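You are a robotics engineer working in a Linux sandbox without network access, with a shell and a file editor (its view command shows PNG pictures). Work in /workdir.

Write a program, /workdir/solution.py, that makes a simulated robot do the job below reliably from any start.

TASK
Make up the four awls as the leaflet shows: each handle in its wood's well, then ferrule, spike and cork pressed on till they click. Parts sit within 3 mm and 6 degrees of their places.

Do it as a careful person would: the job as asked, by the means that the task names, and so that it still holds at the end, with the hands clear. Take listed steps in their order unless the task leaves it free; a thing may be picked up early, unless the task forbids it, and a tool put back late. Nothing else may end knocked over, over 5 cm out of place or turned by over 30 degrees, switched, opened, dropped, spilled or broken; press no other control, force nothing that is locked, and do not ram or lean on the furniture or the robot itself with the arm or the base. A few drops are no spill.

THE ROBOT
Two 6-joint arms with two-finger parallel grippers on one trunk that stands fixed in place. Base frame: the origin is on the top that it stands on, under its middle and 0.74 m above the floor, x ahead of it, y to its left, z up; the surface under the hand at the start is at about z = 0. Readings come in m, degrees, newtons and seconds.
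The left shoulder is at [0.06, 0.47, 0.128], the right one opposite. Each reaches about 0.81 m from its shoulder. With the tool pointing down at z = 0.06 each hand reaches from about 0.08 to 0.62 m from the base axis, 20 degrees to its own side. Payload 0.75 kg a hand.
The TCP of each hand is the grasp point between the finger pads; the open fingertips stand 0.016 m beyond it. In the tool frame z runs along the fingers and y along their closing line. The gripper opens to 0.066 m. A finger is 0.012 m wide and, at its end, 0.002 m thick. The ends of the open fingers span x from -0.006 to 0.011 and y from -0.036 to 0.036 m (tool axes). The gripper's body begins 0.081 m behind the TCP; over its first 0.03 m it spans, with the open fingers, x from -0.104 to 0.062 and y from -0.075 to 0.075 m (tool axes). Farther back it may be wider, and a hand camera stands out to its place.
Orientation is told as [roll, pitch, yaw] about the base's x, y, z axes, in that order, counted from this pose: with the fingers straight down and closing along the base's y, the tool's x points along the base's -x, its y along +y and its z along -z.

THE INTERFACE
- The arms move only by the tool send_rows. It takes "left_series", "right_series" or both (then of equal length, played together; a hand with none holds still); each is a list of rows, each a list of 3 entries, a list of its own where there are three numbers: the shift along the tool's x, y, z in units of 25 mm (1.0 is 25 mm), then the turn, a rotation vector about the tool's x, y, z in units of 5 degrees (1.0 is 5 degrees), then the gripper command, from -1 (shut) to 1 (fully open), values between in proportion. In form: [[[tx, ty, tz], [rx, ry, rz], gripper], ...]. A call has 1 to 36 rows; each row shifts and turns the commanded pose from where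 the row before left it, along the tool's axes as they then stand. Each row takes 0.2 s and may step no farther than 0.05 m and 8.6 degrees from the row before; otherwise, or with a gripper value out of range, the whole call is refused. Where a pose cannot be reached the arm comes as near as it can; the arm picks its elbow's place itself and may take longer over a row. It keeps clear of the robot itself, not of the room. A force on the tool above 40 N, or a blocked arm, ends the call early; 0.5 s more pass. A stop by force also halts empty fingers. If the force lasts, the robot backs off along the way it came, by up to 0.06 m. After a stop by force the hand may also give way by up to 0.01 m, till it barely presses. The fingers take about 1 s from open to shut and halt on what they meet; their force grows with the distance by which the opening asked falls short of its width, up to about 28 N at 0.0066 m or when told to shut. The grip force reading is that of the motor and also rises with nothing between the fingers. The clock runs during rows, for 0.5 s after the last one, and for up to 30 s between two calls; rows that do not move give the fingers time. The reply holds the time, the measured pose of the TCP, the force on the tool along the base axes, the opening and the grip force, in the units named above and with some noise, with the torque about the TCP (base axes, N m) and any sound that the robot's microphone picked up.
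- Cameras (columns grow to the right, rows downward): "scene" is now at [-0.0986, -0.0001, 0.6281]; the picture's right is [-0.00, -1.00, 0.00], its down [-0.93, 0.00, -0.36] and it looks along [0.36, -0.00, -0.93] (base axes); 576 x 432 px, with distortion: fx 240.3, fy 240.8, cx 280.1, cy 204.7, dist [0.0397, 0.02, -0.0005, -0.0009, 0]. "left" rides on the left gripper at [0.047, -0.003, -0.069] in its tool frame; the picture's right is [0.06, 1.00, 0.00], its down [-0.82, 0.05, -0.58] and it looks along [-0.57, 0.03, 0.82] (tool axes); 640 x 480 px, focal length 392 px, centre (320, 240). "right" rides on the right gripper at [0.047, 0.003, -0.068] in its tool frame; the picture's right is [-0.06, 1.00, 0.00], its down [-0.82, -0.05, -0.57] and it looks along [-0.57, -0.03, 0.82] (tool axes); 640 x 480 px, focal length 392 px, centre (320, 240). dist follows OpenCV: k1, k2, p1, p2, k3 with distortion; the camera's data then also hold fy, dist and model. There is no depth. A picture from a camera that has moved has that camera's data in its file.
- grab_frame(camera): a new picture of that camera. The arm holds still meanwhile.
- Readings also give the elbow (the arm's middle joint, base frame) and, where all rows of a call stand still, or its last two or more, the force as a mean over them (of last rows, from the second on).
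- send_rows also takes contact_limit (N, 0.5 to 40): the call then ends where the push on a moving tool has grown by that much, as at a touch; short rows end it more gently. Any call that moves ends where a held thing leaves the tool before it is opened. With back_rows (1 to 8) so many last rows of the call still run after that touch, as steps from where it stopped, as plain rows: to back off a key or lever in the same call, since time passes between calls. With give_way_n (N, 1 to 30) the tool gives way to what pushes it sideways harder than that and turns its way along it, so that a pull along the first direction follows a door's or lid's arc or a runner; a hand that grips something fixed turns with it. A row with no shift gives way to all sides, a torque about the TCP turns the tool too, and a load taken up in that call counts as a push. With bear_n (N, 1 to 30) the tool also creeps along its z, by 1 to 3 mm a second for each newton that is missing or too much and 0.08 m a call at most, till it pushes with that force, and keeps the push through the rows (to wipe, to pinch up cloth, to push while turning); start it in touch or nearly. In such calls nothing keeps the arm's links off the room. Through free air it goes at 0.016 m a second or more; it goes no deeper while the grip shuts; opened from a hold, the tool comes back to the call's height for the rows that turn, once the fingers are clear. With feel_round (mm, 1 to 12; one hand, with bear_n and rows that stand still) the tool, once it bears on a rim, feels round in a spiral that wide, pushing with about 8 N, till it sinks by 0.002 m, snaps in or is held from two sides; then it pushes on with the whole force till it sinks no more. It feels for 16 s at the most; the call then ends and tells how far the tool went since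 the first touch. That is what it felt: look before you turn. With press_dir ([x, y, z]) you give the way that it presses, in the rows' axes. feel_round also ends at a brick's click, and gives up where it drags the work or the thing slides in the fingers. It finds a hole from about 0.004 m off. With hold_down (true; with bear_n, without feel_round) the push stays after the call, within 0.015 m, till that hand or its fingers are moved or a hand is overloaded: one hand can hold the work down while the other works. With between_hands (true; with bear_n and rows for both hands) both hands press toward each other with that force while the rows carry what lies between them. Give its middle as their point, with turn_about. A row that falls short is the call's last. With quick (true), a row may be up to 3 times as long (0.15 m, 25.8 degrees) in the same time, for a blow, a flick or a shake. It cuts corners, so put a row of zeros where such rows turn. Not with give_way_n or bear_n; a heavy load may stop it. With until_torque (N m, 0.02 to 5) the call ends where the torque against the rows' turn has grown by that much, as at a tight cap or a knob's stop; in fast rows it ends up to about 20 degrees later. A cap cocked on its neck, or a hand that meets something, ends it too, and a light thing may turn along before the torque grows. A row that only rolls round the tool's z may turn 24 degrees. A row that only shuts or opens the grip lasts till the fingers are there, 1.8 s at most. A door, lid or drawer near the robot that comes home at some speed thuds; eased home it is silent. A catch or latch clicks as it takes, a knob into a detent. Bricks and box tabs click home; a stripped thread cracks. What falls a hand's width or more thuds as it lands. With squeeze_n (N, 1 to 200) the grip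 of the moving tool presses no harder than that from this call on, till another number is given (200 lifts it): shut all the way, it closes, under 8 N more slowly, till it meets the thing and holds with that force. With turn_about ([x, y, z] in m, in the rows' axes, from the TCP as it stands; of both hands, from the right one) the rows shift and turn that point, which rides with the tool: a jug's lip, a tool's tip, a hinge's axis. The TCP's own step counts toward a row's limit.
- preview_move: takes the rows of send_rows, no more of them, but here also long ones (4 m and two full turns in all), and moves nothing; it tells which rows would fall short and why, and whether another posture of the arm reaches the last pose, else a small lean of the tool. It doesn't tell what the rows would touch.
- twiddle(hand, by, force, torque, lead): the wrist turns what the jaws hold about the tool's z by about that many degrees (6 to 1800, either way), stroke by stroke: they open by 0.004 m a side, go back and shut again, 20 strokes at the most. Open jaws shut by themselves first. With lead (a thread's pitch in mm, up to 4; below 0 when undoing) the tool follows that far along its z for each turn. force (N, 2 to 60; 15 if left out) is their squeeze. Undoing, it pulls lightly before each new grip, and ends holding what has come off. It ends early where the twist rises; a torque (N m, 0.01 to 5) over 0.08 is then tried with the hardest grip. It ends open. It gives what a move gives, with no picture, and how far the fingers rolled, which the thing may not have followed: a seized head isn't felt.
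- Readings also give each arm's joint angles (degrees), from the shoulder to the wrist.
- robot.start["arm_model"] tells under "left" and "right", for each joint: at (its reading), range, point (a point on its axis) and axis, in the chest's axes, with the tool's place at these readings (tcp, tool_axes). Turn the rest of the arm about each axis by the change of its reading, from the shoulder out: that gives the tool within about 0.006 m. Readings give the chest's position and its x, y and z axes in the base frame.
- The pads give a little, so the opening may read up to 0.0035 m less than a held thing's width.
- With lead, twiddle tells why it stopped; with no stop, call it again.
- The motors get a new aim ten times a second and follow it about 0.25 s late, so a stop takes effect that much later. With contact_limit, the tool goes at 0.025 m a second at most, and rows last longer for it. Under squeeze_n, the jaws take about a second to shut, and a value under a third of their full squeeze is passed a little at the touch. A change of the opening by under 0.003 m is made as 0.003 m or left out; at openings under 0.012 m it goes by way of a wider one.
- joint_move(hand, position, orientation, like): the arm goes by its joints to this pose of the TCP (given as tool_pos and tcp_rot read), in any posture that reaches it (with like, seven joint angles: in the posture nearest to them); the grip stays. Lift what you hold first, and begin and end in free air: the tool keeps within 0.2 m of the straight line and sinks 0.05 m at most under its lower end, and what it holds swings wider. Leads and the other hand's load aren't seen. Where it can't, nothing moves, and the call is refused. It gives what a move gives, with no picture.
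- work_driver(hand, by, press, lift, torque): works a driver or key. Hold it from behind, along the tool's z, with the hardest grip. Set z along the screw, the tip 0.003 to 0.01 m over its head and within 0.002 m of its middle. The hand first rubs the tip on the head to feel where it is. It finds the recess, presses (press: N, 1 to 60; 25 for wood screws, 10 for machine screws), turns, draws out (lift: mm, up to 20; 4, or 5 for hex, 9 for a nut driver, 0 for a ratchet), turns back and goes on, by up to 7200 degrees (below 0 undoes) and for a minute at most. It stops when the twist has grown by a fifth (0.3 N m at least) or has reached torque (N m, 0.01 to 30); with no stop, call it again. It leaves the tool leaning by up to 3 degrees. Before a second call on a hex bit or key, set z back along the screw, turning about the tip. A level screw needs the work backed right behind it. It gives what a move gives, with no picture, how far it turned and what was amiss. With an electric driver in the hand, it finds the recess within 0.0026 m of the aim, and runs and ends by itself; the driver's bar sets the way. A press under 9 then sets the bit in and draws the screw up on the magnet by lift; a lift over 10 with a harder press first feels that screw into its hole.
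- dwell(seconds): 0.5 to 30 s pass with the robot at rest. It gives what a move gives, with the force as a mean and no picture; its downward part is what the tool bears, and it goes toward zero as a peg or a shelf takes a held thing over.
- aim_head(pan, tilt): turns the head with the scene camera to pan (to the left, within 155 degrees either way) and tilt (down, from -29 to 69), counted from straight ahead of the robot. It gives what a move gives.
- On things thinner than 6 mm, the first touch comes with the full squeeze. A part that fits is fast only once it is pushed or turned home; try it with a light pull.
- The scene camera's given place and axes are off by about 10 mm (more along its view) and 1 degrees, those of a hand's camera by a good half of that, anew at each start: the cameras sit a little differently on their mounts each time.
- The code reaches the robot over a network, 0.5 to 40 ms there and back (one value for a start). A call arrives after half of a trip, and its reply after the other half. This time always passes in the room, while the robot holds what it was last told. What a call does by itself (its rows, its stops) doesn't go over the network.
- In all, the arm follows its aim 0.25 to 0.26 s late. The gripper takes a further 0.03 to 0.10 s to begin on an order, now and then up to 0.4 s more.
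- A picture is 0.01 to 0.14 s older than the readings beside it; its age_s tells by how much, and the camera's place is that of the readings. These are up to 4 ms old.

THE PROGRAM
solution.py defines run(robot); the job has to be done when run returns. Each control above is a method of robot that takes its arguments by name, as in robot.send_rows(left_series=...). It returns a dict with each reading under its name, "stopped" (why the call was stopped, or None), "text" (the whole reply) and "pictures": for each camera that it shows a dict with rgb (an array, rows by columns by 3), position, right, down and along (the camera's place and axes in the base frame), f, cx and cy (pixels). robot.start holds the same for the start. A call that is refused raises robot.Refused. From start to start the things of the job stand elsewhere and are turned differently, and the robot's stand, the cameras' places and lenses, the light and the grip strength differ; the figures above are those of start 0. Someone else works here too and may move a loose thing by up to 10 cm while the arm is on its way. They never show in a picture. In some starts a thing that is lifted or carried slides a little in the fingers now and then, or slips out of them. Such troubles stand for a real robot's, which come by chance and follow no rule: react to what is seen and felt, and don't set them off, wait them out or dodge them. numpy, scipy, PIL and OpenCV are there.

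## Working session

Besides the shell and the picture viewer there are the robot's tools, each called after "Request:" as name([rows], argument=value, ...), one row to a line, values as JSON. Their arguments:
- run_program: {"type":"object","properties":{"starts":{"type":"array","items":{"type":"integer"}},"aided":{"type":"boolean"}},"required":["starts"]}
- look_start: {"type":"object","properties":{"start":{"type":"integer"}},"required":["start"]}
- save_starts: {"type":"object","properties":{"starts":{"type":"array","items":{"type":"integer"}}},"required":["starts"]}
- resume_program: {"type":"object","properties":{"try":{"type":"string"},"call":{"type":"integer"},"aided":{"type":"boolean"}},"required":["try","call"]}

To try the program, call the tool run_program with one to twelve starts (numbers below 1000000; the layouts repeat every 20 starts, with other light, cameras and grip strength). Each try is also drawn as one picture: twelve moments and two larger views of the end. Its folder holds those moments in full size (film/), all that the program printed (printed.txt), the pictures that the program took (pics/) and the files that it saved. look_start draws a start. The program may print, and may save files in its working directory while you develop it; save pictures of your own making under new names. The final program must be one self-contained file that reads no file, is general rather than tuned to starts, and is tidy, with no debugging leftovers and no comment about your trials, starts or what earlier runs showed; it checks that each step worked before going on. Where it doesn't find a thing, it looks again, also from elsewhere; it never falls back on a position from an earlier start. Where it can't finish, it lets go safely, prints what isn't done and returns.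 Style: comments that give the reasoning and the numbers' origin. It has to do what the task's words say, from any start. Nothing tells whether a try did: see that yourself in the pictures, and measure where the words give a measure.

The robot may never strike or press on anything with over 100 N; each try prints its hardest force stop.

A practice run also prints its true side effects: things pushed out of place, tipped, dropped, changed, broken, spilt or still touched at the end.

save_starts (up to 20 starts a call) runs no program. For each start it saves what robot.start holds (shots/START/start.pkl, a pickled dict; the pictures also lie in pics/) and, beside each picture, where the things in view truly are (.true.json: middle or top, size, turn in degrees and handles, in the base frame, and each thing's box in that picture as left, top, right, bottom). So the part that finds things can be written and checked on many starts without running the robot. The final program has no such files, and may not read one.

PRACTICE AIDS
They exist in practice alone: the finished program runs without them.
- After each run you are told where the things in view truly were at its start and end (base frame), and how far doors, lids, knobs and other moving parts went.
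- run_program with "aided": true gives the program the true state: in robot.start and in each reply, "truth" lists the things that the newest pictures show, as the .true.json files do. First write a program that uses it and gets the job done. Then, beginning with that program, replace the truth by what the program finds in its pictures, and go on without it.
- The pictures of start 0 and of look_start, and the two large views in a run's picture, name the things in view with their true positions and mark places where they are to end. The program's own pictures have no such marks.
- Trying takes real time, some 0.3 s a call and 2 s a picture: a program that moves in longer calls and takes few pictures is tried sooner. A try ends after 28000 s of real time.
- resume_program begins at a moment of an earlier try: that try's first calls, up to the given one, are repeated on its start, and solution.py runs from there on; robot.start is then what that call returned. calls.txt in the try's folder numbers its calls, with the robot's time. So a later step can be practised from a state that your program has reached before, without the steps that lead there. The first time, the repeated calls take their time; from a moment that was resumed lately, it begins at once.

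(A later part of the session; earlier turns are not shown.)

```bash
cd /workdir && cat src/c_vision.py
```

```text
# ---------------------------------------------------------------- shapes

def segment(a, b, count, lo=0.05, hi=0.95):
    """Points along a line, and its direction at each."""
    a, b = np.array(a, float), np.array(b, float)
    return a + np.linspace(lo, hi, count)[:, None] * (b - a), np.tile(unit(b - a), (count, 1))


def circle(centre, radius, count):
    a = (np.arange(count) + 0.5) * 2 * np.pi / count
    return centre + radius * np.c_[np.cos(a), np.sin(a), 0 * a], np.c_[-np.sin(a), np.cos(a), 0 * a]


class Convex:
    """A convex solid that can hide things and be run into."""

    def __init__(self, corners):
        self.corners = np.asarray(corners, float)
        self.planes = np.unique(ConvexHull(corners).equations.round(7), axis=0)

    def distance(self, points):
        """Exact before a face, too small off an edge, and so on the safe side."""
        return np.max([points @ plane[:3] + plane[3] for plane in self.planes], axis=0)

    def hides(self, eye, points):
        start = self.planes[:, :3] @ eye + self.planes[:, 3]
        rate = (points - eye) @ self.planes[:, :3].T
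        t = -start / np.where(np.abs(rate) < 1e-12, 1e-12, rate)
        enter = np.where(rate < 0, t, 0).max(1)
        return np.maximum(enter, 0) < np.minimum(np.where(rate >= 0, t, 1).min(1), 0.995)


class Turned:
    """A part that is round about its z. The profile lists (radius, z) in mm from the middle of
    the foot outward, up and back in; a third entry marks a sharp edge that shows as a line."""

    def __init__(self, profile):
        self.profile = np.array([p[:2] for p in profile]) * MM
        self.sharp = [i for i, p in enumerate(profile) if len(p) > 2]
        self.radius, self.height = self.profile.max(0)
        step = np.roll(self.profile, -1, 0) - self.profile
        self.normals = unit(np.c_[step[:, 1], -step[:, 0]])
        self.spacing = 0.9 * MM if self.radius < 10 * MM else 1.3 * MM
        at, normal = [], []
        for i, length in enumerate(np.linalg.norm(step, axis=1)):
            if self.normals[i, 0] > 0.05:
                count = max(1, round(length / self.spacing))
                at += [self.profile[i] + step[i] * (k + 0.5) / count for k in range(count)]
                normal += [self.normals[i]] * count
        self.flank, self.flank_normals = np.array(at), np.array(normal)
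        rings = np.array([circle([0, 0, z], r, 14)[0] for r, z in self.profile])
        self.pieces = [np.vstack(rings[i:i + 2]) for i in np.flatnonzero(self.normals[:, 0] > 0.05)]
        # The section as a picture, 0.1 mm a cell, for testing lines of sight.
        self.section = np.zeros((int(self.height * 1e4) + 4, int(self.radius * 1e4) + 4), np.uint8)
        cv2.fillPoly(self.section, [np.round(self.profile * 1e4 + [0, 1]).astype(np.int32)], 1)
        self.section = cv2.erode(self.section, np.ones((3, 3), np.uint8))

    def outline(self, eye):
        """Edge points as seen from the eye: places, normals of their planes of sight (outward),
        and the colour step expected across them (none: anything may lie behind)."""
        reach, bearing = np.hypot(eye[0], eye[1]), np.arctan2(eye[1], eye[0])
        (r, z), (nr, nz) = self.flank.T, self.flank_normals.T
        cos = (r - nz * (eye[2] - z) / nr) / reach
        points, normals = [], []
        for side in (1, -1):
            a = bearing + side * np.arccos(np.clip(cos, -1, 1))
            points.append(np.c_[r * np.cos(a), r * np.sin(a), z][np.abs(cos) < 1])
            normals.append(np.c_[nr * np.cos(a), nr * np.sin(a), nz][np.abs(cos) < 1])
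        for i, (r, z) in enumerate(self.profile):
            if r < 0.5 * MM:
                continue
            ring, along = circle([0, 0, z], r, max(12, int(2 * np.pi * r / self.spacing)))
            faces = [np.c_[ring[:, :2] / r * n[0], np.full(len(ring), n[1])] for n in self.normals[[i - 1, i]]]
            seen = [((eye - ring) * n).sum(1) > 0 for n in faces]
            keep = seen[0] | seen[1] if i in self.sharp else seen[0] ^ seen[1]
            normal = unit(np.cross(ring - eye, along))
            normal *= np.sign((normal * (faces[0] + faces[1])).sum(1))[:, None]
            points.append(ring[keep])
            normals.append(normal[keep])
        points, normals = np.vstack(points), np.vstack(normals)
        keep = ~self.hides(eye, points + 0.15 * MM * normals)
        return points[keep], normals[keep], np.zeros((keep.sum(), 3))

    def hides(self, eye, points):
        ray = points - eye
        flat = (ray[:, :2] ** 2).sum(1) + 1e-12
        nearest = -(ray[:, :2] @ eye[:2]) / flat
        half = np.sqrt(np.maximum(self.radius ** 2 - eye[:2] @ eye[:2] + nearest ** 2 * flat, 0) / flat)
        ends = np.sort((np.array([0, self.height]) - eye[2]) / (ray[:, 2:] + 1e-12), axis=1)
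        lo = np.maximum(np.maximum(nearest - half, ends[:, 0]), 0)
        hi = np.minimum(np.minimum(nearest + half, ends[:, 1]), 0.996)
        near = np.flatnonzero(hi > lo)
        t = lo[near, None] + (hi - lo)[near, None] * np.linspace(0, 1, 40)
        x = eye + t[..., None] * ray[near, None]
        row = np.clip(np.round(x[..., 2] * 1e4 + 1).astype(int), 0, self.section.shape[0] - 1)
        col = np.clip(np.round(np.hypot(x[..., 0], x[..., 1]) * 1e4).astype(int), 0, self.section.shape[1] - 1)
        hidden = np.zeros(len(points), bool)
        hidden[near] = self.section[row, col].any(1)
        return hidden


class Edged:
    """A body with fixed edges. Each runs so that, seen from outside, the colour step given with
    it (red, green, blue) is met on crossing it from left to right."""

    def __init__(self, edges, solids):
        self.points, self.along = (np.vstack([e[0][k] for e in edges]) for k in (0, 1))
        self.steps = np.vstack([np.tile(unit(np.array(e[1], float)), (len(e[0][0]), 1)) for e in edges])
        self.solids, self.pieces = solids, [solid.corners for solid in solids]

    def outline(self, eye):
        return self.points, unit(np.cross(self.points - eye, self.along)), self.steps

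    def hides(self, eye, points):
        return np.any([solid.hides(eye, points) for solid in self.solids], axis=0)


def box_corners(lo, hi):
    return np.array([[x, y, z] for x in (lo[0], hi[0]) for y in (lo[1], hi[1]) for z in (lo[2], hi[2])])


def rectangle(lo, hi, z, spacing):
    corners = [(lo[0], lo[1], z), (hi[0], lo[1], z), (hi[0], hi[1], z), (lo[0], hi[1], z)]
    return [segment(a, b, max(3, int(np.linalg.norm(np.subtract(a, b)) / spacing)), 0.08, 0.92)
            for a, b in zip(corners, corners[1:] + corners[:1])]


# The rack, measured in pictures. Its origin is on its top, in the middle of the row of wells; x
# points away from the labels.
RACK_HEIGHT = 0.034
RACK_LO, RACK_HI = np.array([-0.046, -0.1446]), np.array([0.0295, 0.1446])
WELLS = np.array([[0, y, 0] for y in (0.096, 0.032, -0.032, -0.096)])
LABEL_AT, LABEL_HALF = np.array([-0.034, 0]), np.array([0.00653, 0.02903])


def rack_shape():
    edges = [(side, (-1, -0.3, 0)) for side in rectangle(RACK_LO, RACK_HI, 0, 0.005)[:3]]
    for well in WELLS:
        middle = well[:2] + LABEL_AT
        edges += [(side, (0, -0.3, -1)) for side in rectangle(middle - LABEL_HALF, middle + LABEL_HALF, 0.0002, 0.003)]
        edges.append((circle(well, 0.01875, 32), (1, 1, 0.5)))
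    return Edged(edges, [Convex(box_corners([*RACK_LO, -RACK_HEIGHT], [*RACK_HI, -0.0005]))])


def finger_shape(opening):
    """Both fingers in the tool's frame. The corners (mm, y from the pad) were triangulated in the
    hand cameras' pictures: the fingers meet at their tips and spread behind them."""
    near, far, outer = (9.0, 0.04, 16.1), (-0.9, -0.11, 15.8), (9.0, 1.57, 16.1)
    far_back, outer_back = (-18.1, 4.74, -31.0), (15.8, 16.5, -18.0)
    tip = [near, far, outer, (-0.9, 1.6, 15.8), (-25, 6.7, -50), (-25, 28, -50), (22.2, 6.7, -50), (22.2, 30.5, -50)]
    root = box_corners((-27, 8, -81), (24, 45, -42))
    edges, solids = [], []
    for side in (1, -1):
        def place(p):
            return ((np.array(p) + [-1.0, 0, 0.4]) * MM + [0, opening / 2, 0]) * [1, side, 1]
        for a, b, count, lo, hi in ((near, far, 10, 0.1, 0.9), (far, far_back, 30, 0.03, 1), (outer_back, outer, 30, 0, 0.97)):
            points, along = segment(place(a), place(b), count, lo, hi)
            edges.append(((points, along * side), (1, 1, 1)))
        solids += [Convex(place(tip)), Convex(place(root))]
    return Edged(edges, solids)


RACK = rack_shape()

# The loose block that the spikes stand in, and the leaflet's folded card, measured like the rack.
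# The block's origin is under its middle; the leaflet's is in the middle of its front foot.
BLOCK_HALF, BLOCK_HEIGHT = np.array([0.025, 0.08]), 0.028
BLOCK_HOLES = np.array([[0, y, 0.006] for y in (0.06, 0.02, -0.02, -0.06)])
BLOCK = Edged([(side, (-1, -0.3, 0)) for side in rectangle(-BLOCK_HALF, BLOCK_HALF, BLOCK_HEIGHT, 0.003)],
              [Convex(box_corners([*-BLOCK_HALF, 0], [*BLOCK_HALF, BLOCK_HEIGHT - 0.0005]))])
LEAFLET = Edged([(segment(a, b, count), (-1, 0, 0)) for a, b, count in (((0.02, 0.21, 0.055), (0, 0.21, 0), 20),
                                                                        ((0, 0.21, 0), (0, -0.21, 0), 50),
                                                                        ((0, -0.21, 0), (0.02, -0.21, 0.055), 20))],
                [Convex([(x, y, z) for x, z in ((0, 0), (0.0965, 0.265), (0.193, 0)) for y in (-0.21, 0.21)])])

# The parts' profiles were fitted to their outlines in close pictures.
HANDLE = Turned([(0, 0), (12.5, 0), (15.7, 1.6), (16.9, 6), (17, 20), (17, 29), (16.4, 34), (12.8, 44), (10, 53),
                 (10.2, 57), (11.4, 62), (11.1, 64), (10.6, 66), (6.25, 66), (6.25, 79), (5.5, 80), (3.5, 80),
                 (2.65, 79, "sharp"), (2.65, 56), (0, 56)])
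FERRULE = Turned([(7.1, 0), (8.05, 0), (8.42, 0.3), (8.42, 13.7), (8.05, 14), (7.1, 14), (6.7, 13.5), (6.6, 0.5)])
SPIKE = Turned([(0, 0), (2, 0), (2.5, 0.5), (2.5, 66), (1.9, 78), (0.4, 92), (0, 92)])
CORK = Turned([(0, 15), (2.7, 15), (2.7, 1.2), (3.8, 0, "sharp"), (8.1, 0, "sharp"), (8.7, 1.2), (7.5, 22.7), (6.7, 24), (0, 24)])


# ---------------------------------------------------------------- pictures and fitting

class Body:
    """A shape at a pose. With a parent, the pose is in the parent's frame and rides along."""

    def __init__(self, shape, T, parent=None):
        self.shape, self.T, self.parent = shape, T, parent

    @property
    def world(self):
        return self.T if self.parent is None else self.parent.world @ self.T

    @world.setter
    def world(self, T):
        self.T = T if self.parent is None else inverse(self.parent.world) @ T

    def rides_on(self, other):
        return self is other or (self.parent is not None and self.parent.rides_on(other))

    def hides(self, eye, points):
        back = inverse(self.world)
        return self.shape.hides(apply(back, eye), apply(back, points))


def camera_pose(shot):
    return pose(shot["position"], nearest_rotation(np.transpose([shot["right"], shot["down"], shot["along"]])))


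class Picture:
    """A picture, freed of lens distortion, and the body that is its camera."""

    def __init__(self, shot, camera):
        self.camera, self.f = camera, shot["f"]
        self.centre = np.array([shot["cx"], shot["cy"]]) - 0.5  # pixel middles have whole numbers
        rgb = np.ascontiguousarray(shot["rgb"])
        if "dist" in shot:
            lens, plain = (np.array([[self.f, 0, self.centre[0]], [0, fy, self.centre[1]], [0, 0, 1]])
                           for fy in (shot["fy"], self.f))
            rgb = cv2.undistort(rgb, lens, np.asarray(shot["dist"], float), None, plain)
        self.rgb = rgb.astype(np.float32)
        self.size = np.array(rgb.shape[1::-1])

    @property
    def eye(self):
        return self.camera.world[:3, 3]

    def project(self, points):
        """Pixels and depths of points in the world."""
        x = apply(inverse(self.camera.world), points)
        return x[..., :2] / np.maximum(x[..., 2:], 1e-3) * self.f + self.centre, x[..., 2]

    def rays(self, pixels):
        xy = (np.asarray(pixels, float) - self.centre) / self.f
        return np.concatenate([xy, np.ones_like(xy[..., :1])], -1) @ self.camera.world[:3, :3].T

    def on_level(self, pixels, z):
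        rays = self.rays(pixels)
        return self.eye + rays * (z - self.eye[2]) / rays[..., 2:]

    def inside(self, pixels, border=4):
        return ((pixels > border) & (pixels < self.size - 1 - border)).all(-1)

    def sample(self, pixels, image=None):
        pixels = pixels.astype(np.float32)
        return cv2.remap(self.rgb if image is None else image, pixels[..., 0], pixels[..., 1],
                         cv2.INTER_LINEAR, borderMode=cv2.BORDER_REPLICATE)

    def silhouette(self, shape, T, corner, size):
        """A mask of the shape at this pose, in a window of the picture."""
        mask = np.zeros(size[::-1], np.uint8)
        for piece in shape.pieces:
            pixels = np.round((self.project(apply(T, piece))[0] - corner) * 16).astype(np.int32)
            cv2.fillConvexPoly(mask, cv2.convexHull(pixels), 1, shift=4)
        return mask

    def outline(self, body, blockers):
        """The body's edge points in view: world places, pixels, normals in the picture, the pixels
        that each moves along its normal for a shift in the world, and the colour steps."""
        T = body.world
        points, normals, steps = body.shape.outline(apply(inverse(T), self.eye))
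        points, normals = apply(T, points), normals @ T[:3, :3].T
        pixels, depth = self.project(points)
        keep = self.inside(pixels) & (depth > 0.02)
        for other in blockers:
            if other is not body and keep.any():
                # An edge within 2 pixels of something nearer is as good as hidden.
                aside = normals[keep] * (2 * depth[keep, None] / self.f)
                keep[keep] = ~(other.hides(self.eye, points[keep] + aside) | other.hides(self.eye, points[keep] - aside))
        flat = (normals @ self.camera.world[:3, :3])[:, :2]
        gain = normals * (self.f / (np.maximum(depth, 1e-3) * (np.linalg.norm(flat, axis=1) + 1e-9)))[:, None]
        return points[keep], pixels[keep], unit(flat)[keep], gain[keep], steps[keep]

    def edges(self, pixels, normals, steps, reach):
        """How far along each normal the edge lies, and its contrast against the local brightness."""
        s = np.arange(-2 * round(reach) - 5, 2 * round(reach) + 6) / 2
        line = pixels[:, None] + s[:, None] * normals[:, None]
        along = np.c_[-normals[:, 1], normals[:, 0]][:, None]
        cut = sum(self.sample(line + k * along) for k in (-1, 0, 1)) / 3
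        slope = 2 * gaussian_filter1d(cut, 1.4, axis=1, order=1)
        known = steps.any(1)[:, None]
        rise = np.where(known, np.einsum("nkc,nc->nk", slope, steps), np.linalg.norm(slope, axis=2))
        contrast = rise / (gaussian_filter1d(cut.mean(2), 4, axis=1) + 20)
        peak = (rise[:, 4:-4] >= rise[:, 3:-5]) & (rise[:, 4:-4] > rise[:, 5:-3])
        # Beyond a clear contrast, nearness counts for more than strength.
        merit = np.where(peak, np.tanh(contrast[:, 4:-4] / 0.12), 0) * np.exp(-0.5 * (s[4:-4] / (0.8 * reach)) ** 2)
        k, i = merit.argmax(1) + 4, np.arange(len(pixels))
        a, b, c = rise[i, k - 1], rise[i, k], rise[i, k + 1]
        offset = s[k] + 0.5 * np.clip(0.5 * (a - c) / np.minimum(a - 2 * b + c, -1e-6), -1, 1)
        return offset, np.where(merit.max(1) > 0, contrast[i, k], 0)

    def gradients(self, blur):
        smooth = np.log(cv2.GaussianBlur(self.rgb, (0, 0), blur) + 20)
        return np.stack([cv2.Sobel(smooth, cv2.CV_32F, *d) / 8 for d in ((1, 0), (0, 1))], 2) * blur

    def search(self, body, blockers, reach, variants=(None,), blur=1.5):
        """Slides the body's outline over the picture, for each of some poses of it. Returns the
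        best score (0 to 1) and the world pose that goes with it."""
        field, kept, best = self.gradients(blur), body.T, (-1.0, body.world)
        stride = max(1, int(blur))
        grid = np.arange(-(int(reach) // stride), int(reach) // stride + 1) * stride
        shifts = np.stack(np.meshgrid(grid, grid), -1).reshape(-1, 2)
        for variant in variants:
            if variant is not None:
                body.world = variant
            points, pixels, normals, _, steps = self.outline(body, blockers)
            if len(points) >= 12:
                pick = np.linspace(0, len(points) - 1, min(len(points), 120)).astype(int)
                at = np.clip(np.round(pixels[pick]).astype(int) + shifts[:, None], 0, self.size - 1)
                slope = field[at[..., 1], at[..., 0]]
                nx, ny = normals[pick].T[:, :, None].astype(np.float32)
                across = slope[..., 0, :] * nx + slope[..., 1, :] * ny
                if steps.any():
                    rise = (across * steps[pick].astype(np.float32)).sum(2)
                else:
                    lengthwise = slope[..., 1, :] * nx - slope[..., 0, :] * ny
                    rise = np.linalg.norm(across, axis=2) - np.linalg.norm(lengthwise, axis=2)
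                score = np.tanh(rise / 0.08).mean(1) * (1 - 0.15 * (shifts ** 2).sum(1) / (reach ** 2 + 1))
                if score.max() > best[0]:
                    middle, depth = self.project(points.mean(0))
                    moved = (self.rays(middle + shifts[score.argmax()]) - self.rays(middle)) * depth
                    best = score.max(), shifted(body.world, moved)
            body.T = kept
        return best


def spread(shift, tilt, axes=np.eye(3)):
    """Inverse covariance of a twist, from standard deviations (mm, degrees) along these axes."""
    info = np.zeros((6, 6))
    info[:3, :3] = axes @ np.diag(1 / (np.broadcast_to(shift, 3) * MM) ** 2) @ axes.T
    info[3:, 3:] = axes @ np.diag(1 / (np.broadcast_to(tilt, 3) * DEG) ** 2) @ axes.T
    return info


def fit(views, free, blockers, reaches=(6, 4, 3, 2, 2)):
    """Moves bodies until their outlines lie on the edges in the pictures.

    views: (picture, body) pairs. free: (body, expected world pose, inverse covariance) for each
    body that may move, hands included. Returns for each view the share and the number of its edge
    points that found an edge, and the covariance of all the twists."""
    bodies = [body for body, _, _ in free]
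    expected = [T if body.parent is None else inverse(body.parent.world) @ T for body, T, _ in free]
    size = 6 * len(free)
    swell = np.zeros(len(views))  # blur and gloss make an outline look a little fat or thin
    for reach in reaches:
        prior = np.diag(np.r_[np.zeros(size), np.full(len(views), 1 / 0.2 ** 2)])
        pull = np.r_[np.zeros(size), -swell]
        for k, (body, _, info) in enumerate(free):
            prior[6 * k:6 * k + 6, 6 * k:6 * k + 6] = info
            goal = expected[k] if body.parent is None else body.parent.world @ expected[k]
            pull[6 * k:6 * k + 6] = twist_to(body.world, goal)
        rows, misses, weights, quality = [np.zeros((0, len(pull)))], [[]], [[]], []
        for v, (picture, body) in enumerate(views):
            points, pixels, normals, gain, steps = picture.outline(body, blockers)
            if len(points) < 6:
                quality.append((0.0, 0))
                continue
            miss, contrast = picture.edges(pixels + swell[v] * normals, normals, steps, reach)
            J = np.zeros((len(points), len(pull)))
            J[:, size + v] = 1
            for k, mover in enumerate(bodies):
                sign = int(body.rides_on(mover)) - int(picture.camera.rides_on(mover))
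                if sign:
                    J[:, 6 * k:6 * k + 6] = sign * np.c_[gain, np.cross(points - mover.world[:3, 3], gain)]
            found = (contrast > 0.025) & (np.abs(miss) < 1.0)
            quality.append((found.mean(), found.sum()))
            rows.append(J)
            misses.append(miss)
            # Neighbouring points err alike, so a view counts as some 50 of 0.35 pixel at most.
            weights.append(np.clip((contrast - 0.015) / 0.05, 0, 1) * min(1, 50 / len(points)) / 0.35 ** 2)
        J, miss, weight = np.vstack(rows), np.concatenate(misses), np.concatenate(weights)
        step = np.zeros(len(pull))
        for width in reach * np.array([1.0, 0.6, 0.4, 0.25, 0.25]):
            w = weight / (1 + ((miss - J @ step) / width) ** 2) ** 2
            normal = prior + J.T @ (J * w[:, None])
            step = np.linalg.solve(normal, prior @ pull + J.T @ (w * miss))
        moved = [nudged(body.world, step[6 * k:6 * k + 6]) for k, body in enumerate(bodies)]
        moved = [T if body.parent is None else inverse(body.parent.world) @ T for body, T in zip(bodies, moved)]
        for body, T in zip(bodies, moved):
            body.T = T
        swell += step[size:]
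    return quality, np.linalg.inv(normal)[:size, :size]
```

```bash
cd /workdir && cat src/d_arm.py
```

```text
# ---------------------------------------------------------------- calibration and arm motion

class Calibration:
    """A Kalman filter for what the readings get wrong. Per arm it holds an offset for each joint and
    a small twist of the tool, and then the place and turn of the rack, which is screwed down and so
    serves as the target in every picture that shows it."""

    # The hand is said to be 2 to 6 degrees off; most of that is in the wrist.
    ARM_DOUBT = np.r_[np.radians([1.2, 0.5, 0.6, 3, 2.5, 2.5]), [0.5 * MM] * 3, [0.35 * DEG] * 3]
    RACK_DOUBT = np.r_[0.02, 0.02, 0.001, 2 * DEG]
    # What constant offsets leave unexplained in a single posture.
    POSTURE_DOUBT = np.r_[[0.4 * MM] * 3, [0.12 * DEG] * 3]

    def __init__(self):
        self.x = np.r_[np.zeros(26), RACK_HEIGHT, 0]
        self.P = np.diag(np.r_[self.ARM_DOUBT, self.ARM_DOUBT, self.RACK_DOUBT] ** 2)
        self.rack = Body(RACK, np.eye(4))

    def place_rack(self, T):
        self.x[[24, 25, 27]] = *T[:2, 3], azimuth_of(T[:3, 0])
        self.rack.T = pose(self.x[24:27], about(Z, self.x[27]))

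    def update(self, arm, picture, blockers):
        """Fits the rack in a hand's picture and learns from it. Tells whether the rack was seen."""
        rack, hand = self.rack.T, arm.hand.T
        arm_to_rack = np.eye(6)  # carries a twist about the TCP over to the rack's origin
        arm_to_rack[:3, 3:] = np.cross(np.eye(3), rack[:3, 3] - hand[:3, 3]).T
        H = np.zeros((6, 28))
        H[:3, 24:27], H[5, 27] = np.eye(3), 1
        H[:, arm.slot] = -arm_to_rack @ np.c_[arm.chain.jacobian(arm.q + arm.errors[:6], hand[:3, 3]), np.kron(np.eye(2), hand[:3, :3])]
        S = H @ self.P @ H.T + arm_to_rack @ np.diag(self.POSTURE_DOUBT ** 2) @ arm_to_rack.T
        seen, reaches = Body(RACK, rack), (7, 5, 3, 2, 2)
        if np.sqrt(S.diagonal()[:3].max()) > 2 * MM:
            ray = unit(rack[:3, 3] - picture.eye)
            guesses = [nudged(rack, np.r_[ray * depth * MM, 0, 0, yaw * DEG]) for depth in (-15, 0, 15) for yaw in (-4, 0, 4)]
            seen.T, reaches = picture.search(seen, blockers, 70, guesses, blur=4)[1], (14, 10) + reaches
        [(share, count)], C = fit([(picture, seen)], [(seen, rack, np.linalg.inv(S))], blockers, reaches)
        miss = twist_to(rack, seen.T)
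        if share < 0.75 or count < 60:
            return False
        K = self.P @ H.T @ np.linalg.inv(S)
        self.x += K @ miss
        self.P -= K @ (S - C) @ K.T
        self.rack.T = pose(self.x[24:27], about(Z, self.x[27]))
        # What remains belongs to this posture: the hand takes it up until it next travels.
        arm.correct(self.rack.T @ inverse(seen.T) @ hand)
        return True


class Arm:
    """One arm. Angles (q) are as the motors read them; poses are where the hand truly is."""

    # The wrist keeps 22 degrees from its singularity. Beyond 74 degrees toward the other shoulder
    # the upper arm meets the trunk, and with the elbow bent by less than 26 the height is unsteady.
    LOW, HIGH = np.radians([[-74, -50, 26, -165, 22, -165], [100, 75, 135, 165, 120, 165]])
    # How far the command leads each joint while that turns up or down (friction and weight). These
    # are first guesses; every free move measures them anew.
    LEAD = np.radians([[0.15, -0.2, 0.1, 0.15, 0.15, 0.15], [-0.15, -2.0, -0.85, -0.15, -0.2, -0.15]])
    STIFFNESS = np.array([43, 265, 227, 78, 37, 10.4])  # of the joints, N m per radian
    WIDEST = 0.066

    def __init__(self, robot, side, calibration):
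        self.robot, self.side, self.calibration = robot, side, calibration
        self.outward = 1 if side == "left" else -1
        self.slot = slice(0, 12) if side == "left" else slice(12, 24)
        self.chain = Chain(robot.start["arm_model"][side], np.array(robot.start["chest position"]))
        self.hand, self.local, self.held = Body(None, np.eye(4)), np.eye(4), None
        self.lead, self.grip, self.in_step = self.LEAD.copy(), 1.0, False
        self.take(robot.start)
        self.aim, self.sent = self.chain.forward(self.q), self.q
        self.mount = inverse(self.aim) @ camera_pose(robot.start["pictures"][side])
        self.camera = Body(None, self.mount, self.hand)

    # ---- where it is

    @property
    def errors(self):
        return self.calibration.x[self.slot]

    @property
    def tool(self):
        return pose(self.errors[6:9], turn(self.errors[9:])) @ self.local

    def pose_at(self, q):
        return self.chain.forward(q + self.errors[:6]) @ self.tool

    def solve(self, T):
        return self.chain.solve(T @ inverse(self.tool)) - self.errors[:6]

    def spare(self, q):
        """How far the angles are inside their limits; below zero, they are outside."""
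        q = q * [self.outward, 1, 1, 1, 1, 1]
        return np.minimum(q - self.LOW, self.HIGH - q)

    def correct(self, T):
        """Takes T as the hand's true pose in this posture; None goes back to the calibration."""
        self.local = np.eye(4)
        if T is not None:
            self.local = inverse(self.pose_at(self.q)) @ T
        self.hand.T = self.pose_at(self.q)

    def take(self, reply):
        R = Rotation.from_euler("xyz", reply[self.side + "_tcp_rot"], degrees=True).as_matrix() @ attitude(0, 0)
        self.q = self.chain.solve(pose(reply[self.side + "_tool_pos"], R))
        self.opening, self.heard = reply[self.side + "_opening"], reply.get("heard") or ""
        self.hand.T, self.hand.shape = self.pose_at(self.q), finger_shape(self.opening)

    def picture(self):
        shot = self.robot.grab_frame(camera=self.side)["pictures"][self.side]
        self.q = self.chain.solve(camera_pose(shot) @ inverse(self.mount))  # the joints creep between calls
        self.hand.T = self.pose_at(self.q)
        return Picture(shot, self.camera)

    def find_fingers(self, picture):
        """Shifts the camera on its mount until the fingers are where the picture shows them."""
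        fingers = Body(self.hand.shape, self.hand.T)
        self.camera.T = self.mount
        ray = unit(fingers.T[:3, 3] - picture.eye)
        seen = picture.search(fingers, [], 110, [shifted(fingers.T, ray * k * MM) for k in range(-30, 31, 2)], blur=3)[1]
        self.camera.world = self.hand.T @ inverse(seen) @ self.camera.world
        [(share, _)], _ = fit([(picture, self.hand)], [(self.camera, self.hand.T @ self.mount, spread(6, 0.4))], [], (8, 5, 3, 2, 2))
        return share > 0.8

    # ---- how it moves

    def send(self, commands, **options):
        """One row for each set of commanded angles. A stop or a row that falls short is a setback."""
        for first in range(0, len(commands), 36):
            rows, aim = [], self.aim
            for T in self.chain.forward(np.array(commands[first:first + 36])):
                step = (twist_to(aim, T).reshape(2, 3) @ aim[:3, :3] / [[0.025], [5 * DEG]]).round(7)
                rows.append([*step.tolist(), self.grip])
                aim = T
            reply = self.robot.send_rows(**{self.side + "_series": rows}, **options)
            self.take(reply)
            if reply["stopped"] or "out of reach" in reply["text"]:
                self.aim, self.sent, self.in_step = self.chain.forward(self.q), self.q, False
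                raise Setback(reply["stopped"] or "a pose was out of reach")
            self.aim = aim
        self.sent = commands[-1]

    def leverage(self, q):
        """The shoulder's load, and its friction with it, grows as the arm reaches out."""
        scale = np.ones(6)
        scale[1] = (length((self.chain.frames(q)[2] - self.chain.shoulder)[:2]) + 0.1) / 0.5
        return scale

    def follow(self, path, free=True, fine=False):
        """Goes through these angles. Each joint is led by its friction while it moves. At the end the
        command returns to the middle of the friction's band, where the joint does not creep on."""
        begin, commands, way = self.q, [], np.zeros(6)
        for before, q in zip([begin, *path], path):
            way = np.where(np.abs(q - before) > 0.004 * DEG, np.sign(q - before), way)
            commands.append(q + self.leverage(q) * (self.lead.mean(0) + way * (self.lead[0] - self.lead[1]) / 2))
        edge, rest = commands[-1], path[-1] + self.leverage(path[-1]) * self.lead.mean(0)
        commands = np.array(commands + [edge, edge, rest])
        if fine:  # the robot ignores steps of about a millimetre, unless the tool also turns a little
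            commands[-3::-2, 5] -= 1 * DEG
        self.send(commands)
        moved = np.flatnonzero((self.q - begin) * way > 0.3 * DEG) if free else []
        for j in moved:
            row = int(way[j] < 0)
            self.lead[row, j] += 0.6 * ((edge - self.q)[j] / self.leverage(self.q)[j] - self.lead[row, j])

    def swing(self, corners):
        """Straight lines in joint space, in rows of at most 30 mm and 6 degrees, halting at each corner."""
        path = []
        for a, b in zip([self.q, *corners], corners):
            T = self.chain.forward(np.linspace(a, b, 21))
            steps = np.array([length(twist_to(A, B).reshape(2, 3)) for A, B in zip(T, T[1:])])
            rows = int(20 * (steps / [0.03, 6 * DEG]).max()) + 2
            path += [*np.linspace(a, b, rows + 1)[1:], b]
        self.follow(path[:-1])

    def slide(self, goal, free=True, step=0.008):
        """A straight line to a pose, or by a shift."""
        begin = self.hand.T
        twist = np.r_[goal, 0, 0, 0] if np.ndim(goal) == 1 else twist_to(begin, goal)
        rows = int(max(length(twist[:3]) / step, length(twist[3:]) / (4 * DEG))) + 2
        path = self.solve(np.array([nudged(begin, twist * k / rows) for k in range(1, rows + 1)]))
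        if self.spare(path[-1]).min() < min(-8 * DEG, self.spare(self.q).min() - 2 * DEG):
            raise Setback("a pose was beyond the joints' limits")
        self.follow(path, free, fine=True)

    def nudge(self, point, shift, joints, free=True):
        """Shifts a point that rides with the hand by a few joints only; friction holds the others."""
        J = self.chain.jacobian(self.q + self.errors[:6], point)[:3]
        step = np.zeros(6)
        step[joints] = np.linalg.lstsq(J[:, joints], shift, rcond=None)[0]
        self.follow(self.q + step * np.linspace(0, 1, 3 + int(length(shift) / 0.003))[1:, None], free, fine=True)

    def set_opening(self, width):
        self.grip = float(np.clip(2 * width / self.WIDEST - 1, -1, 1))
        self.send([self.sent] * 2)

    def get_in_step(self):
        """Rows count from the commanded pose, which is not told; a joint move sets it to a known one."""
        self.sent = self.q + self.leverage(self.q) * self.lead.mean(0)
        self.aim = self.chain.forward(self.sent)
        angles = Rotation.from_matrix(self.aim[:3, :3] @ attitude(0, 0)).as_euler("xyz", degrees=True)
        self.take(self.robot.joint_move(hand=self.side, position=self.aim[:3, 3].tolist(), orientation=angles.tolist()))
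        self.in_step = True
```

```bash
cd /workdir && cat src/e_room.py src/f_find.py
```

```text
# ---------------------------------------------------------------- obstacles and paths

def edge_points(corners, pairs, spacing):
    return np.vstack([segment(corners[a], corners[b], int(length(corners[a] - corners[b]) / spacing) + 2, 0, 1)[0]
                      for a, b in pairs])


BOX_EDGES = [(a, a + bit) for bit in (1, 2, 4) for a in range(8) if not a & bit]
# The gripper's body as the robot's description gives it, taken 70 mm deep.
PALM = Convex(box_corners((-0.104, -0.075, -0.151), (0.062, 0.075, -0.081)))
PALM_POINTS = np.unique(edge_points(PALM.corners, BOX_EDGES, 0.035).round(5), axis=0)
# A finger as a wedge from its tip to the body; y counts from the pad.
FINGER = Convex(np.array([[x, y, z] for xs, ys, z in (((-3, 9), (0, 2), 16.4), ((-38, 28), (0, 44), -81))
                          for x in xs for y in ys]) * MM)
FINGER_POINTS = np.unique(edge_points(FINGER.corners, [(0, 4), (1, 5), (2, 6), (3, 7)], 0.012).round(5), axis=0)


class Room:
    """Everything that an arm can run into: solids (bodies made of convex pieces) and balls."""

    def __init__(self, arms, solids, parts):
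        self.arms, self.solids, self.parts = arms, solids, parts

    @staticmethod
    def links(arm, q):
        """Balls along the forearm and the wrist: centres and radii."""
        _, elbow, wrist = arm.chain.frames(q + arm.errors[:6])
        centres = [elbow + (wrist - elbow) * k for k in np.linspace(0, 1, 7)] + [apply(arm.pose_at(q), [0, 0, -0.16])]
        return np.stack(centres, -2), np.full(8, 0.055)

    def balls(self, arm, skip):
        """The head's mast, the arms' bases, the other arm and the parts, as (x, y, z, radius)."""
        balls = [[-0.13 * z, 0, z, 0.06] for z in np.arange(0, 0.6, 0.06)]
        for other in self.arms:
            balls += [[*other.chain.shoulder[:2], z, 0.095] for z in (0.03, 0.12)]
            if other is not arm:
                balls += [*np.column_stack(self.links(other, other.q)), [*apply(other.hand.T, [-0.02, 0, -0.08]), 0.14]]
        for part in self.parts:
            if part not in skip and part is not arm.held:
                balls += [*part.balls(part.world)]
        return np.array(balls)

    def clearance(self, arm, q, opening, skip=(), landing=False):
        """The least distance between the arm, at each of these angles, and anything but skip. The palm
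        counts as 5 mm larger. When landing, the fingertips and the load may near the table."""
        T, balls = arm.pose_at(q), self.balls(arm, skip)
        fingers = np.vstack([(FINGER_POINTS + [0, opening / 2, 0]) * [1, side, 1] for side in (1, -1)])
        own = [np.c_[fingers, np.zeros(len(fingers))], np.c_[PALM_POINTS, np.full(len(PALM_POINTS), 5 * MM)]]
        load = arm.held.balls(arm.held.T) if arm.held and not landing else np.zeros((0, 4))
        own = np.vstack([*own, load])
        centres, radii = self.links(arm, q)
        points, radii = np.concatenate([apply(T, own[:, :3]), centres], 1), np.r_[own[:, 3], radii]
        gaps = [(points[..., 2] - radii)[:, len(fingers) if landing else 0:]]
        for body in self.solids:
            if body not in skip:
                local = apply(inverse(body.world), points)
                gaps += [solid.distance(local) - radii for solid in body.shape.solids]
        rounded = slice(len(own) - len(load), None)
        between = length(points[:, rounded, None] - balls[:, :3]) - radii[rounded, None] - balls[:, 3]
        local = apply(inverse(T), balls[:, :3])
        local[..., 1] = np.abs(local[..., 1])
        gaps += [between.min(1), PALM.distance(local) - balls[:, 3] - 5 * MM,
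                 FINGER.distance(local - [0, opening / 2, 0]) - balls[:, 3]]
        return np.min([gap.min(1) for gap in gaps], axis=0)

    def route(self, arm, goal):
        """Corners of a path to the goal angles. Swinging the shoulder back lifts the hand nearly straight
        up and is possible in any posture, so paths rise that way, cross over and come down again."""
        def raised(q, angle):
            return q - np.array([0, min(angle * DEG, q[1] - arm.LOW[1]), 0, 0, 0, 0])

        def tightness(corners):
            """By how much the path falls short of 25 mm clearance, or of what its ends allow."""
            q = np.vstack([np.linspace(a, b, int(np.abs(b - a).max() / (1.5 * DEG)) + 2) for a, b in zip(corners, corners[1:])])
            gap, tcp = self.clearance(arm, q, arm.opening), arm.chain.forward(q)[:, :3, 3]
            wanted = np.minimum(gap[0] + 0.15 * length(tcp - tcp[0]), gap[-1] + 0.15 * length(tcp - tcp[-1]))
            return (np.minimum(wanted, 0.025) - gap).max()

        rises = sorted(((a, b) for a in (0, 6, 13, 22, 34) for b in (0, 6, 13, 22, 34)), key=sum)
        routes = [[raised(arm.q, a), raised(goal, b)] for a, b in rises]
        drawn_in = [np.r_[q[0], np.radians([-25, 110]), (arm.q[3:] + goal[3:]) / 2] for q in (arm.q, goal)]
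        routes += [[raised(arm.q, a), *drawn_in, raised(goal, b)] for a, b in rises if a and b]
        best = None
        for corners in routes:
            corners = [arm.q] + [b for a, b in zip([arm.q, *corners], [*corners, goal]) if np.abs(b - a).max() > 1e-6]
            short = tightness(corners) if len(corners) > 1 else 0
            if best is None or short < best[0] - 1 * MM:
                best = short, corners[1:]
            if short < 2 * MM:
                break
        if best[0] > 12 * MM:
            raise Setback("there was no free path")
        return best[1]

    def travel(self, arm, goal):
        """Takes the hand to a pose by a free path, after the other arm has made way."""
        for other in self.arms:
            if other is not arm and np.abs(other.q - self.home(other)).max() > 8 * DEG:
                self.park(other)
        arm.correct(None)
        arm.swing(self.route(arm, arm.solve(goal)) or [arm.q])

    @staticmethod
    def home(arm):
        """Drawn in before its own shoulder, clear of the other arm's work and of the head's view."""
        return arm.chain.solve(pose(arm.chain.shoulder + [0.2, 0, 0.14], attitude(0, 0)))

    def park(self, arm):
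        arm.correct(None)
        arm.swing(self.route(arm, self.home(arm)) or [arm.q])
        if not arm.in_step:
            arm.get_in_step()


# ---------------------------------------------------------------- finding things

class Kind:
    """What a sort of thing is like. All measures are in mm along its axis, from its foot.

    balls: (station, radius) of balls that cover it. lying: the height of its foot's middle and the
    slope of its axis (degrees) when it lies on its side. station: where it is gripped. width: the
    opening that is read there. entry, home: the height over the handle's foot at which it meets the
    awl, and at which it has clicked."""

    def __init__(self, name, shape, balls=(), lying=None, station=0, width=0, entry=0, home=0):
        self.name, self.shape, self.lying = name, shape, lying
        self.balls = np.array([[0, 0, s, r] for s, r in balls]).reshape(-1, 4) * MM
        self.station, self.width, self.entry, self.home = np.array([station, width, entry, home]) * MM
        self.middle = np.vstack(shape.pieces).mean(0)

    def on_side(self, place, azimuth):
        """Lying on the table with its middle over a place and its top toward the azimuth."""
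        R = about(Z, azimuth) @ about(Y, (90 - self.lying[1]) * DEG)
        return pose([*(place - R @ self.middle)[:2], self.lying[0] * MM], R)

    def rests(self, place):
        """The ways in which it can rest on the table at a place."""
        place = place * [1, 1, 0]
        if self is HOLDER:
            return [pose(place, about(Z, a)) for a in np.radians(np.arange(0, 180, 10))]
        poses = [self.on_side(place, a) for a in np.radians(np.arange(0, 360, 6 if self is SPIKES else 15))]
        return poses if self is SPIKES else [pose(place)] + poses


HANDLES = Kind("handle", HANDLE, [(12, 18.5), (28, 18.5), (44, 14.5), (60, 13), (74, 9)], (17, -4), 72, 11.5, 24, 0)
FERRULES = Kind("ferrule", FERRULE, [(7, 10.5)], (8.4, 0), 9, 15.8, 80, 66)
SPIKES = Kind("spike", SPIKE, [(s, 4) for s in range(2, 92, 8)], (2.5, 0), 35, 3.7, 80, 56)
CORKS = Kind("cork", CORK, [(6, 10.5), (18, 10)], (8.7, -2), 16, 14.6, 148, 133)
HOLDER = Kind("spike block", BLOCK)
WOODS = ("BLACKWOOD", "BOXWOOD", "PADAUK", "PURPLEHEART")
TABLE_LO, TABLE_HI = np.array([-0.1, -0.5]), np.array([0.68, 0.56])  # the part of the table that the arms reach


class Part(Body):
    """A thing of the job. Its parent is the hand that holds it, or the block or handle that it sits in."""

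    def __init__(self, kind, T, parent=None):
        super().__init__(kind.shape, T, parent)
        self.kind, self.wood, self.well, self.clicked = kind, None, None, False

    @property
    def middle(self):
        return apply(self.world, self.kind.middle)

    @property
    def upright(self):
        return self.world[2, 2] > np.cos(20 * DEG)

    def balls(self, T):
        return np.c_[apply(T, self.kind.balls[:, :3]), self.kind.balls[:, 3]]

    def attach(self, parent):
        T, self.parent = self.world, parent
        self.world = T

    def rest_doubt(self, shift):
        """What is known of a thing on the table whose place is doubtful by shift (mm)."""
        if self.upright:
            return spread([shift, shift, 0.6], [0.5, 0.5, 10])
        return spread([shift, shift, 0.6], [5, 5 if self.kind is HANDLES else 1.5, 12], about(Z, azimuth_of(self.world[:3, 2])))


class Backdrop:
    """Sorts a picture's pixels into bare table, known bodies, and what stands out from the table."""

    def __init__(self, picture, bodies, balls):
        self.picture = picture
        grid = np.stack(np.meshgrid(*[np.arange(1.5, n, 4) for n in picture.size]), -1)
        spots = picture.on_level(grid.reshape(-1, 2), 0)
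        rays = unit(picture.rays(grid.reshape(-1, 2)))
        free = (rays[:, 2] < -0.35) & ((spots[:, :2] > TABLE_LO) & (spots[:, :2] < TABLE_HI)).all(1)
        for *centre, radius in balls:
            free &= length(np.cross(rays, centre - picture.eye)) > radius
        for body in bodies:
            free[free] = ~body.hides(picture.eye, spots[free])
        free = cv2.erode(free.reshape(grid.shape[:2]).astype(np.uint8), np.ones((3, 3), np.uint8))
        self.free = cv2.resize(free, tuple(picture.size), interpolation=cv2.INTER_NEAREST)
        # Brightness of red, and red and blue against green, as logarithms: shadows leave the last two alone.
        shade = np.log(cv2.GaussianBlur(picture.rgb, (0, 0), 0.8) + 10)
        colour = shade[..., [0, 0, 2]] - shade[..., 1:2] * np.float32([0, 1, 1])
        self.colour = colour - (np.median(colour[self.free > 0][::7], 0) if self.free.any() else 0)
        self.thing = np.clip((length(self.colour[..., 1:]) - 0.06) / 0.14, 0, 1).astype(np.float32)

    def window(self, shape, T, margin):
        pixels, depth = self.picture.project(apply(T, np.vstack(shape.pieces)))
        corner = np.floor(pixels.min(0)).astype(int) - margin
        return corner, np.ceil(pixels.max(0)).astype(int) + margin - corner

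    def crop(self, image, corner, size):
        return cv2.warpAffine(image, np.c_[np.eye(2), -corner], tuple(size), flags=cv2.INTER_NEAREST)

    def match(self, shape, T, reach):
        """Slides the silhouette over the picture. The score is how much it covers of things, less how
        much there is of them in a rim around it. Returns the best score and the pose for it."""
        corner, size = self.window(shape, T, 6)
        inside = self.picture.silhouette(shape, T, corner, size)
        rim = cv2.dilate(inside, np.ones((11, 11), np.uint8)) - cv2.dilate(inside, np.ones((3, 3), np.uint8))
        free = self.crop(self.free, corner - reach, size + 2 * reach).astype(np.float32)
        thing = self.crop(self.thing, corner - reach, size + 2 * reach) * free
        (inner, seen), (outer, rim_seen) = [[cv2.matchTemplate(image, mask.astype(np.float32), cv2.TM_CCORR) / mask.sum()
                                             for image in (thing, free)] for mask in (inside, rim)]
        score = inner / np.maximum(seen, 0.75) - outer / np.maximum(rim_seen, 0.3) - 0.1 * (1 - seen)
        _, best, _, at = cv2.minMaxLoc(score)
        middle = apply(T, np.vstack(shape.pieces).mean(0))
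        return best, shifted(T, self.picture.on_level(self.picture.project(middle)[0] + at - reach, middle[2]) - middle)

    def within(self, body):
        """The share of the body that is in view, how much of that stands out, and its colour."""
        corner, size = self.window(body.shape, body.world, 2)
        if size.max() > 2000:
            return 0, 0, np.zeros(3)
        inside = self.picture.silhouette(body.shape, body.world, corner, size) > 0
        seen = inside & (self.crop(self.free, corner, size) > 0)
        if not seen.any():
            return 0, 0, np.zeros(3)
        return seen.sum() / inside.sum(), self.crop(self.thing, corner, size)[seen].mean(), np.median(self.crop(self.colour, corner, size)[seen], 0)

    def explain(self, body):
        mask = self.picture.silhouette(body.shape, body.world, np.zeros(2), self.picture.size)
        self.free[cv2.dilate(mask, np.ones((5, 5), np.uint8)) > 0] = 0

    def blobs(self):
        """Middles, half sizes (pixels) and areas (square mm, across the line of sight) of what stands out."""
        mask = cv2.morphologyEx(((self.thing > 0.6) & (self.free > 0)).astype(np.uint8), cv2.MORPH_OPEN, np.ones((3, 3), np.uint8))
        _, _, stats, middles = cv2.connectedComponentsWithStats(mask)
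        for box, middle in zip(stats[1:], middles[1:]):
            depth = self.picture.project(self.picture.on_level(middle, 0.01))[1]
            yield middle, box[2:4] // 2, box[4] * (depth / self.picture.f / MM) ** 2
```

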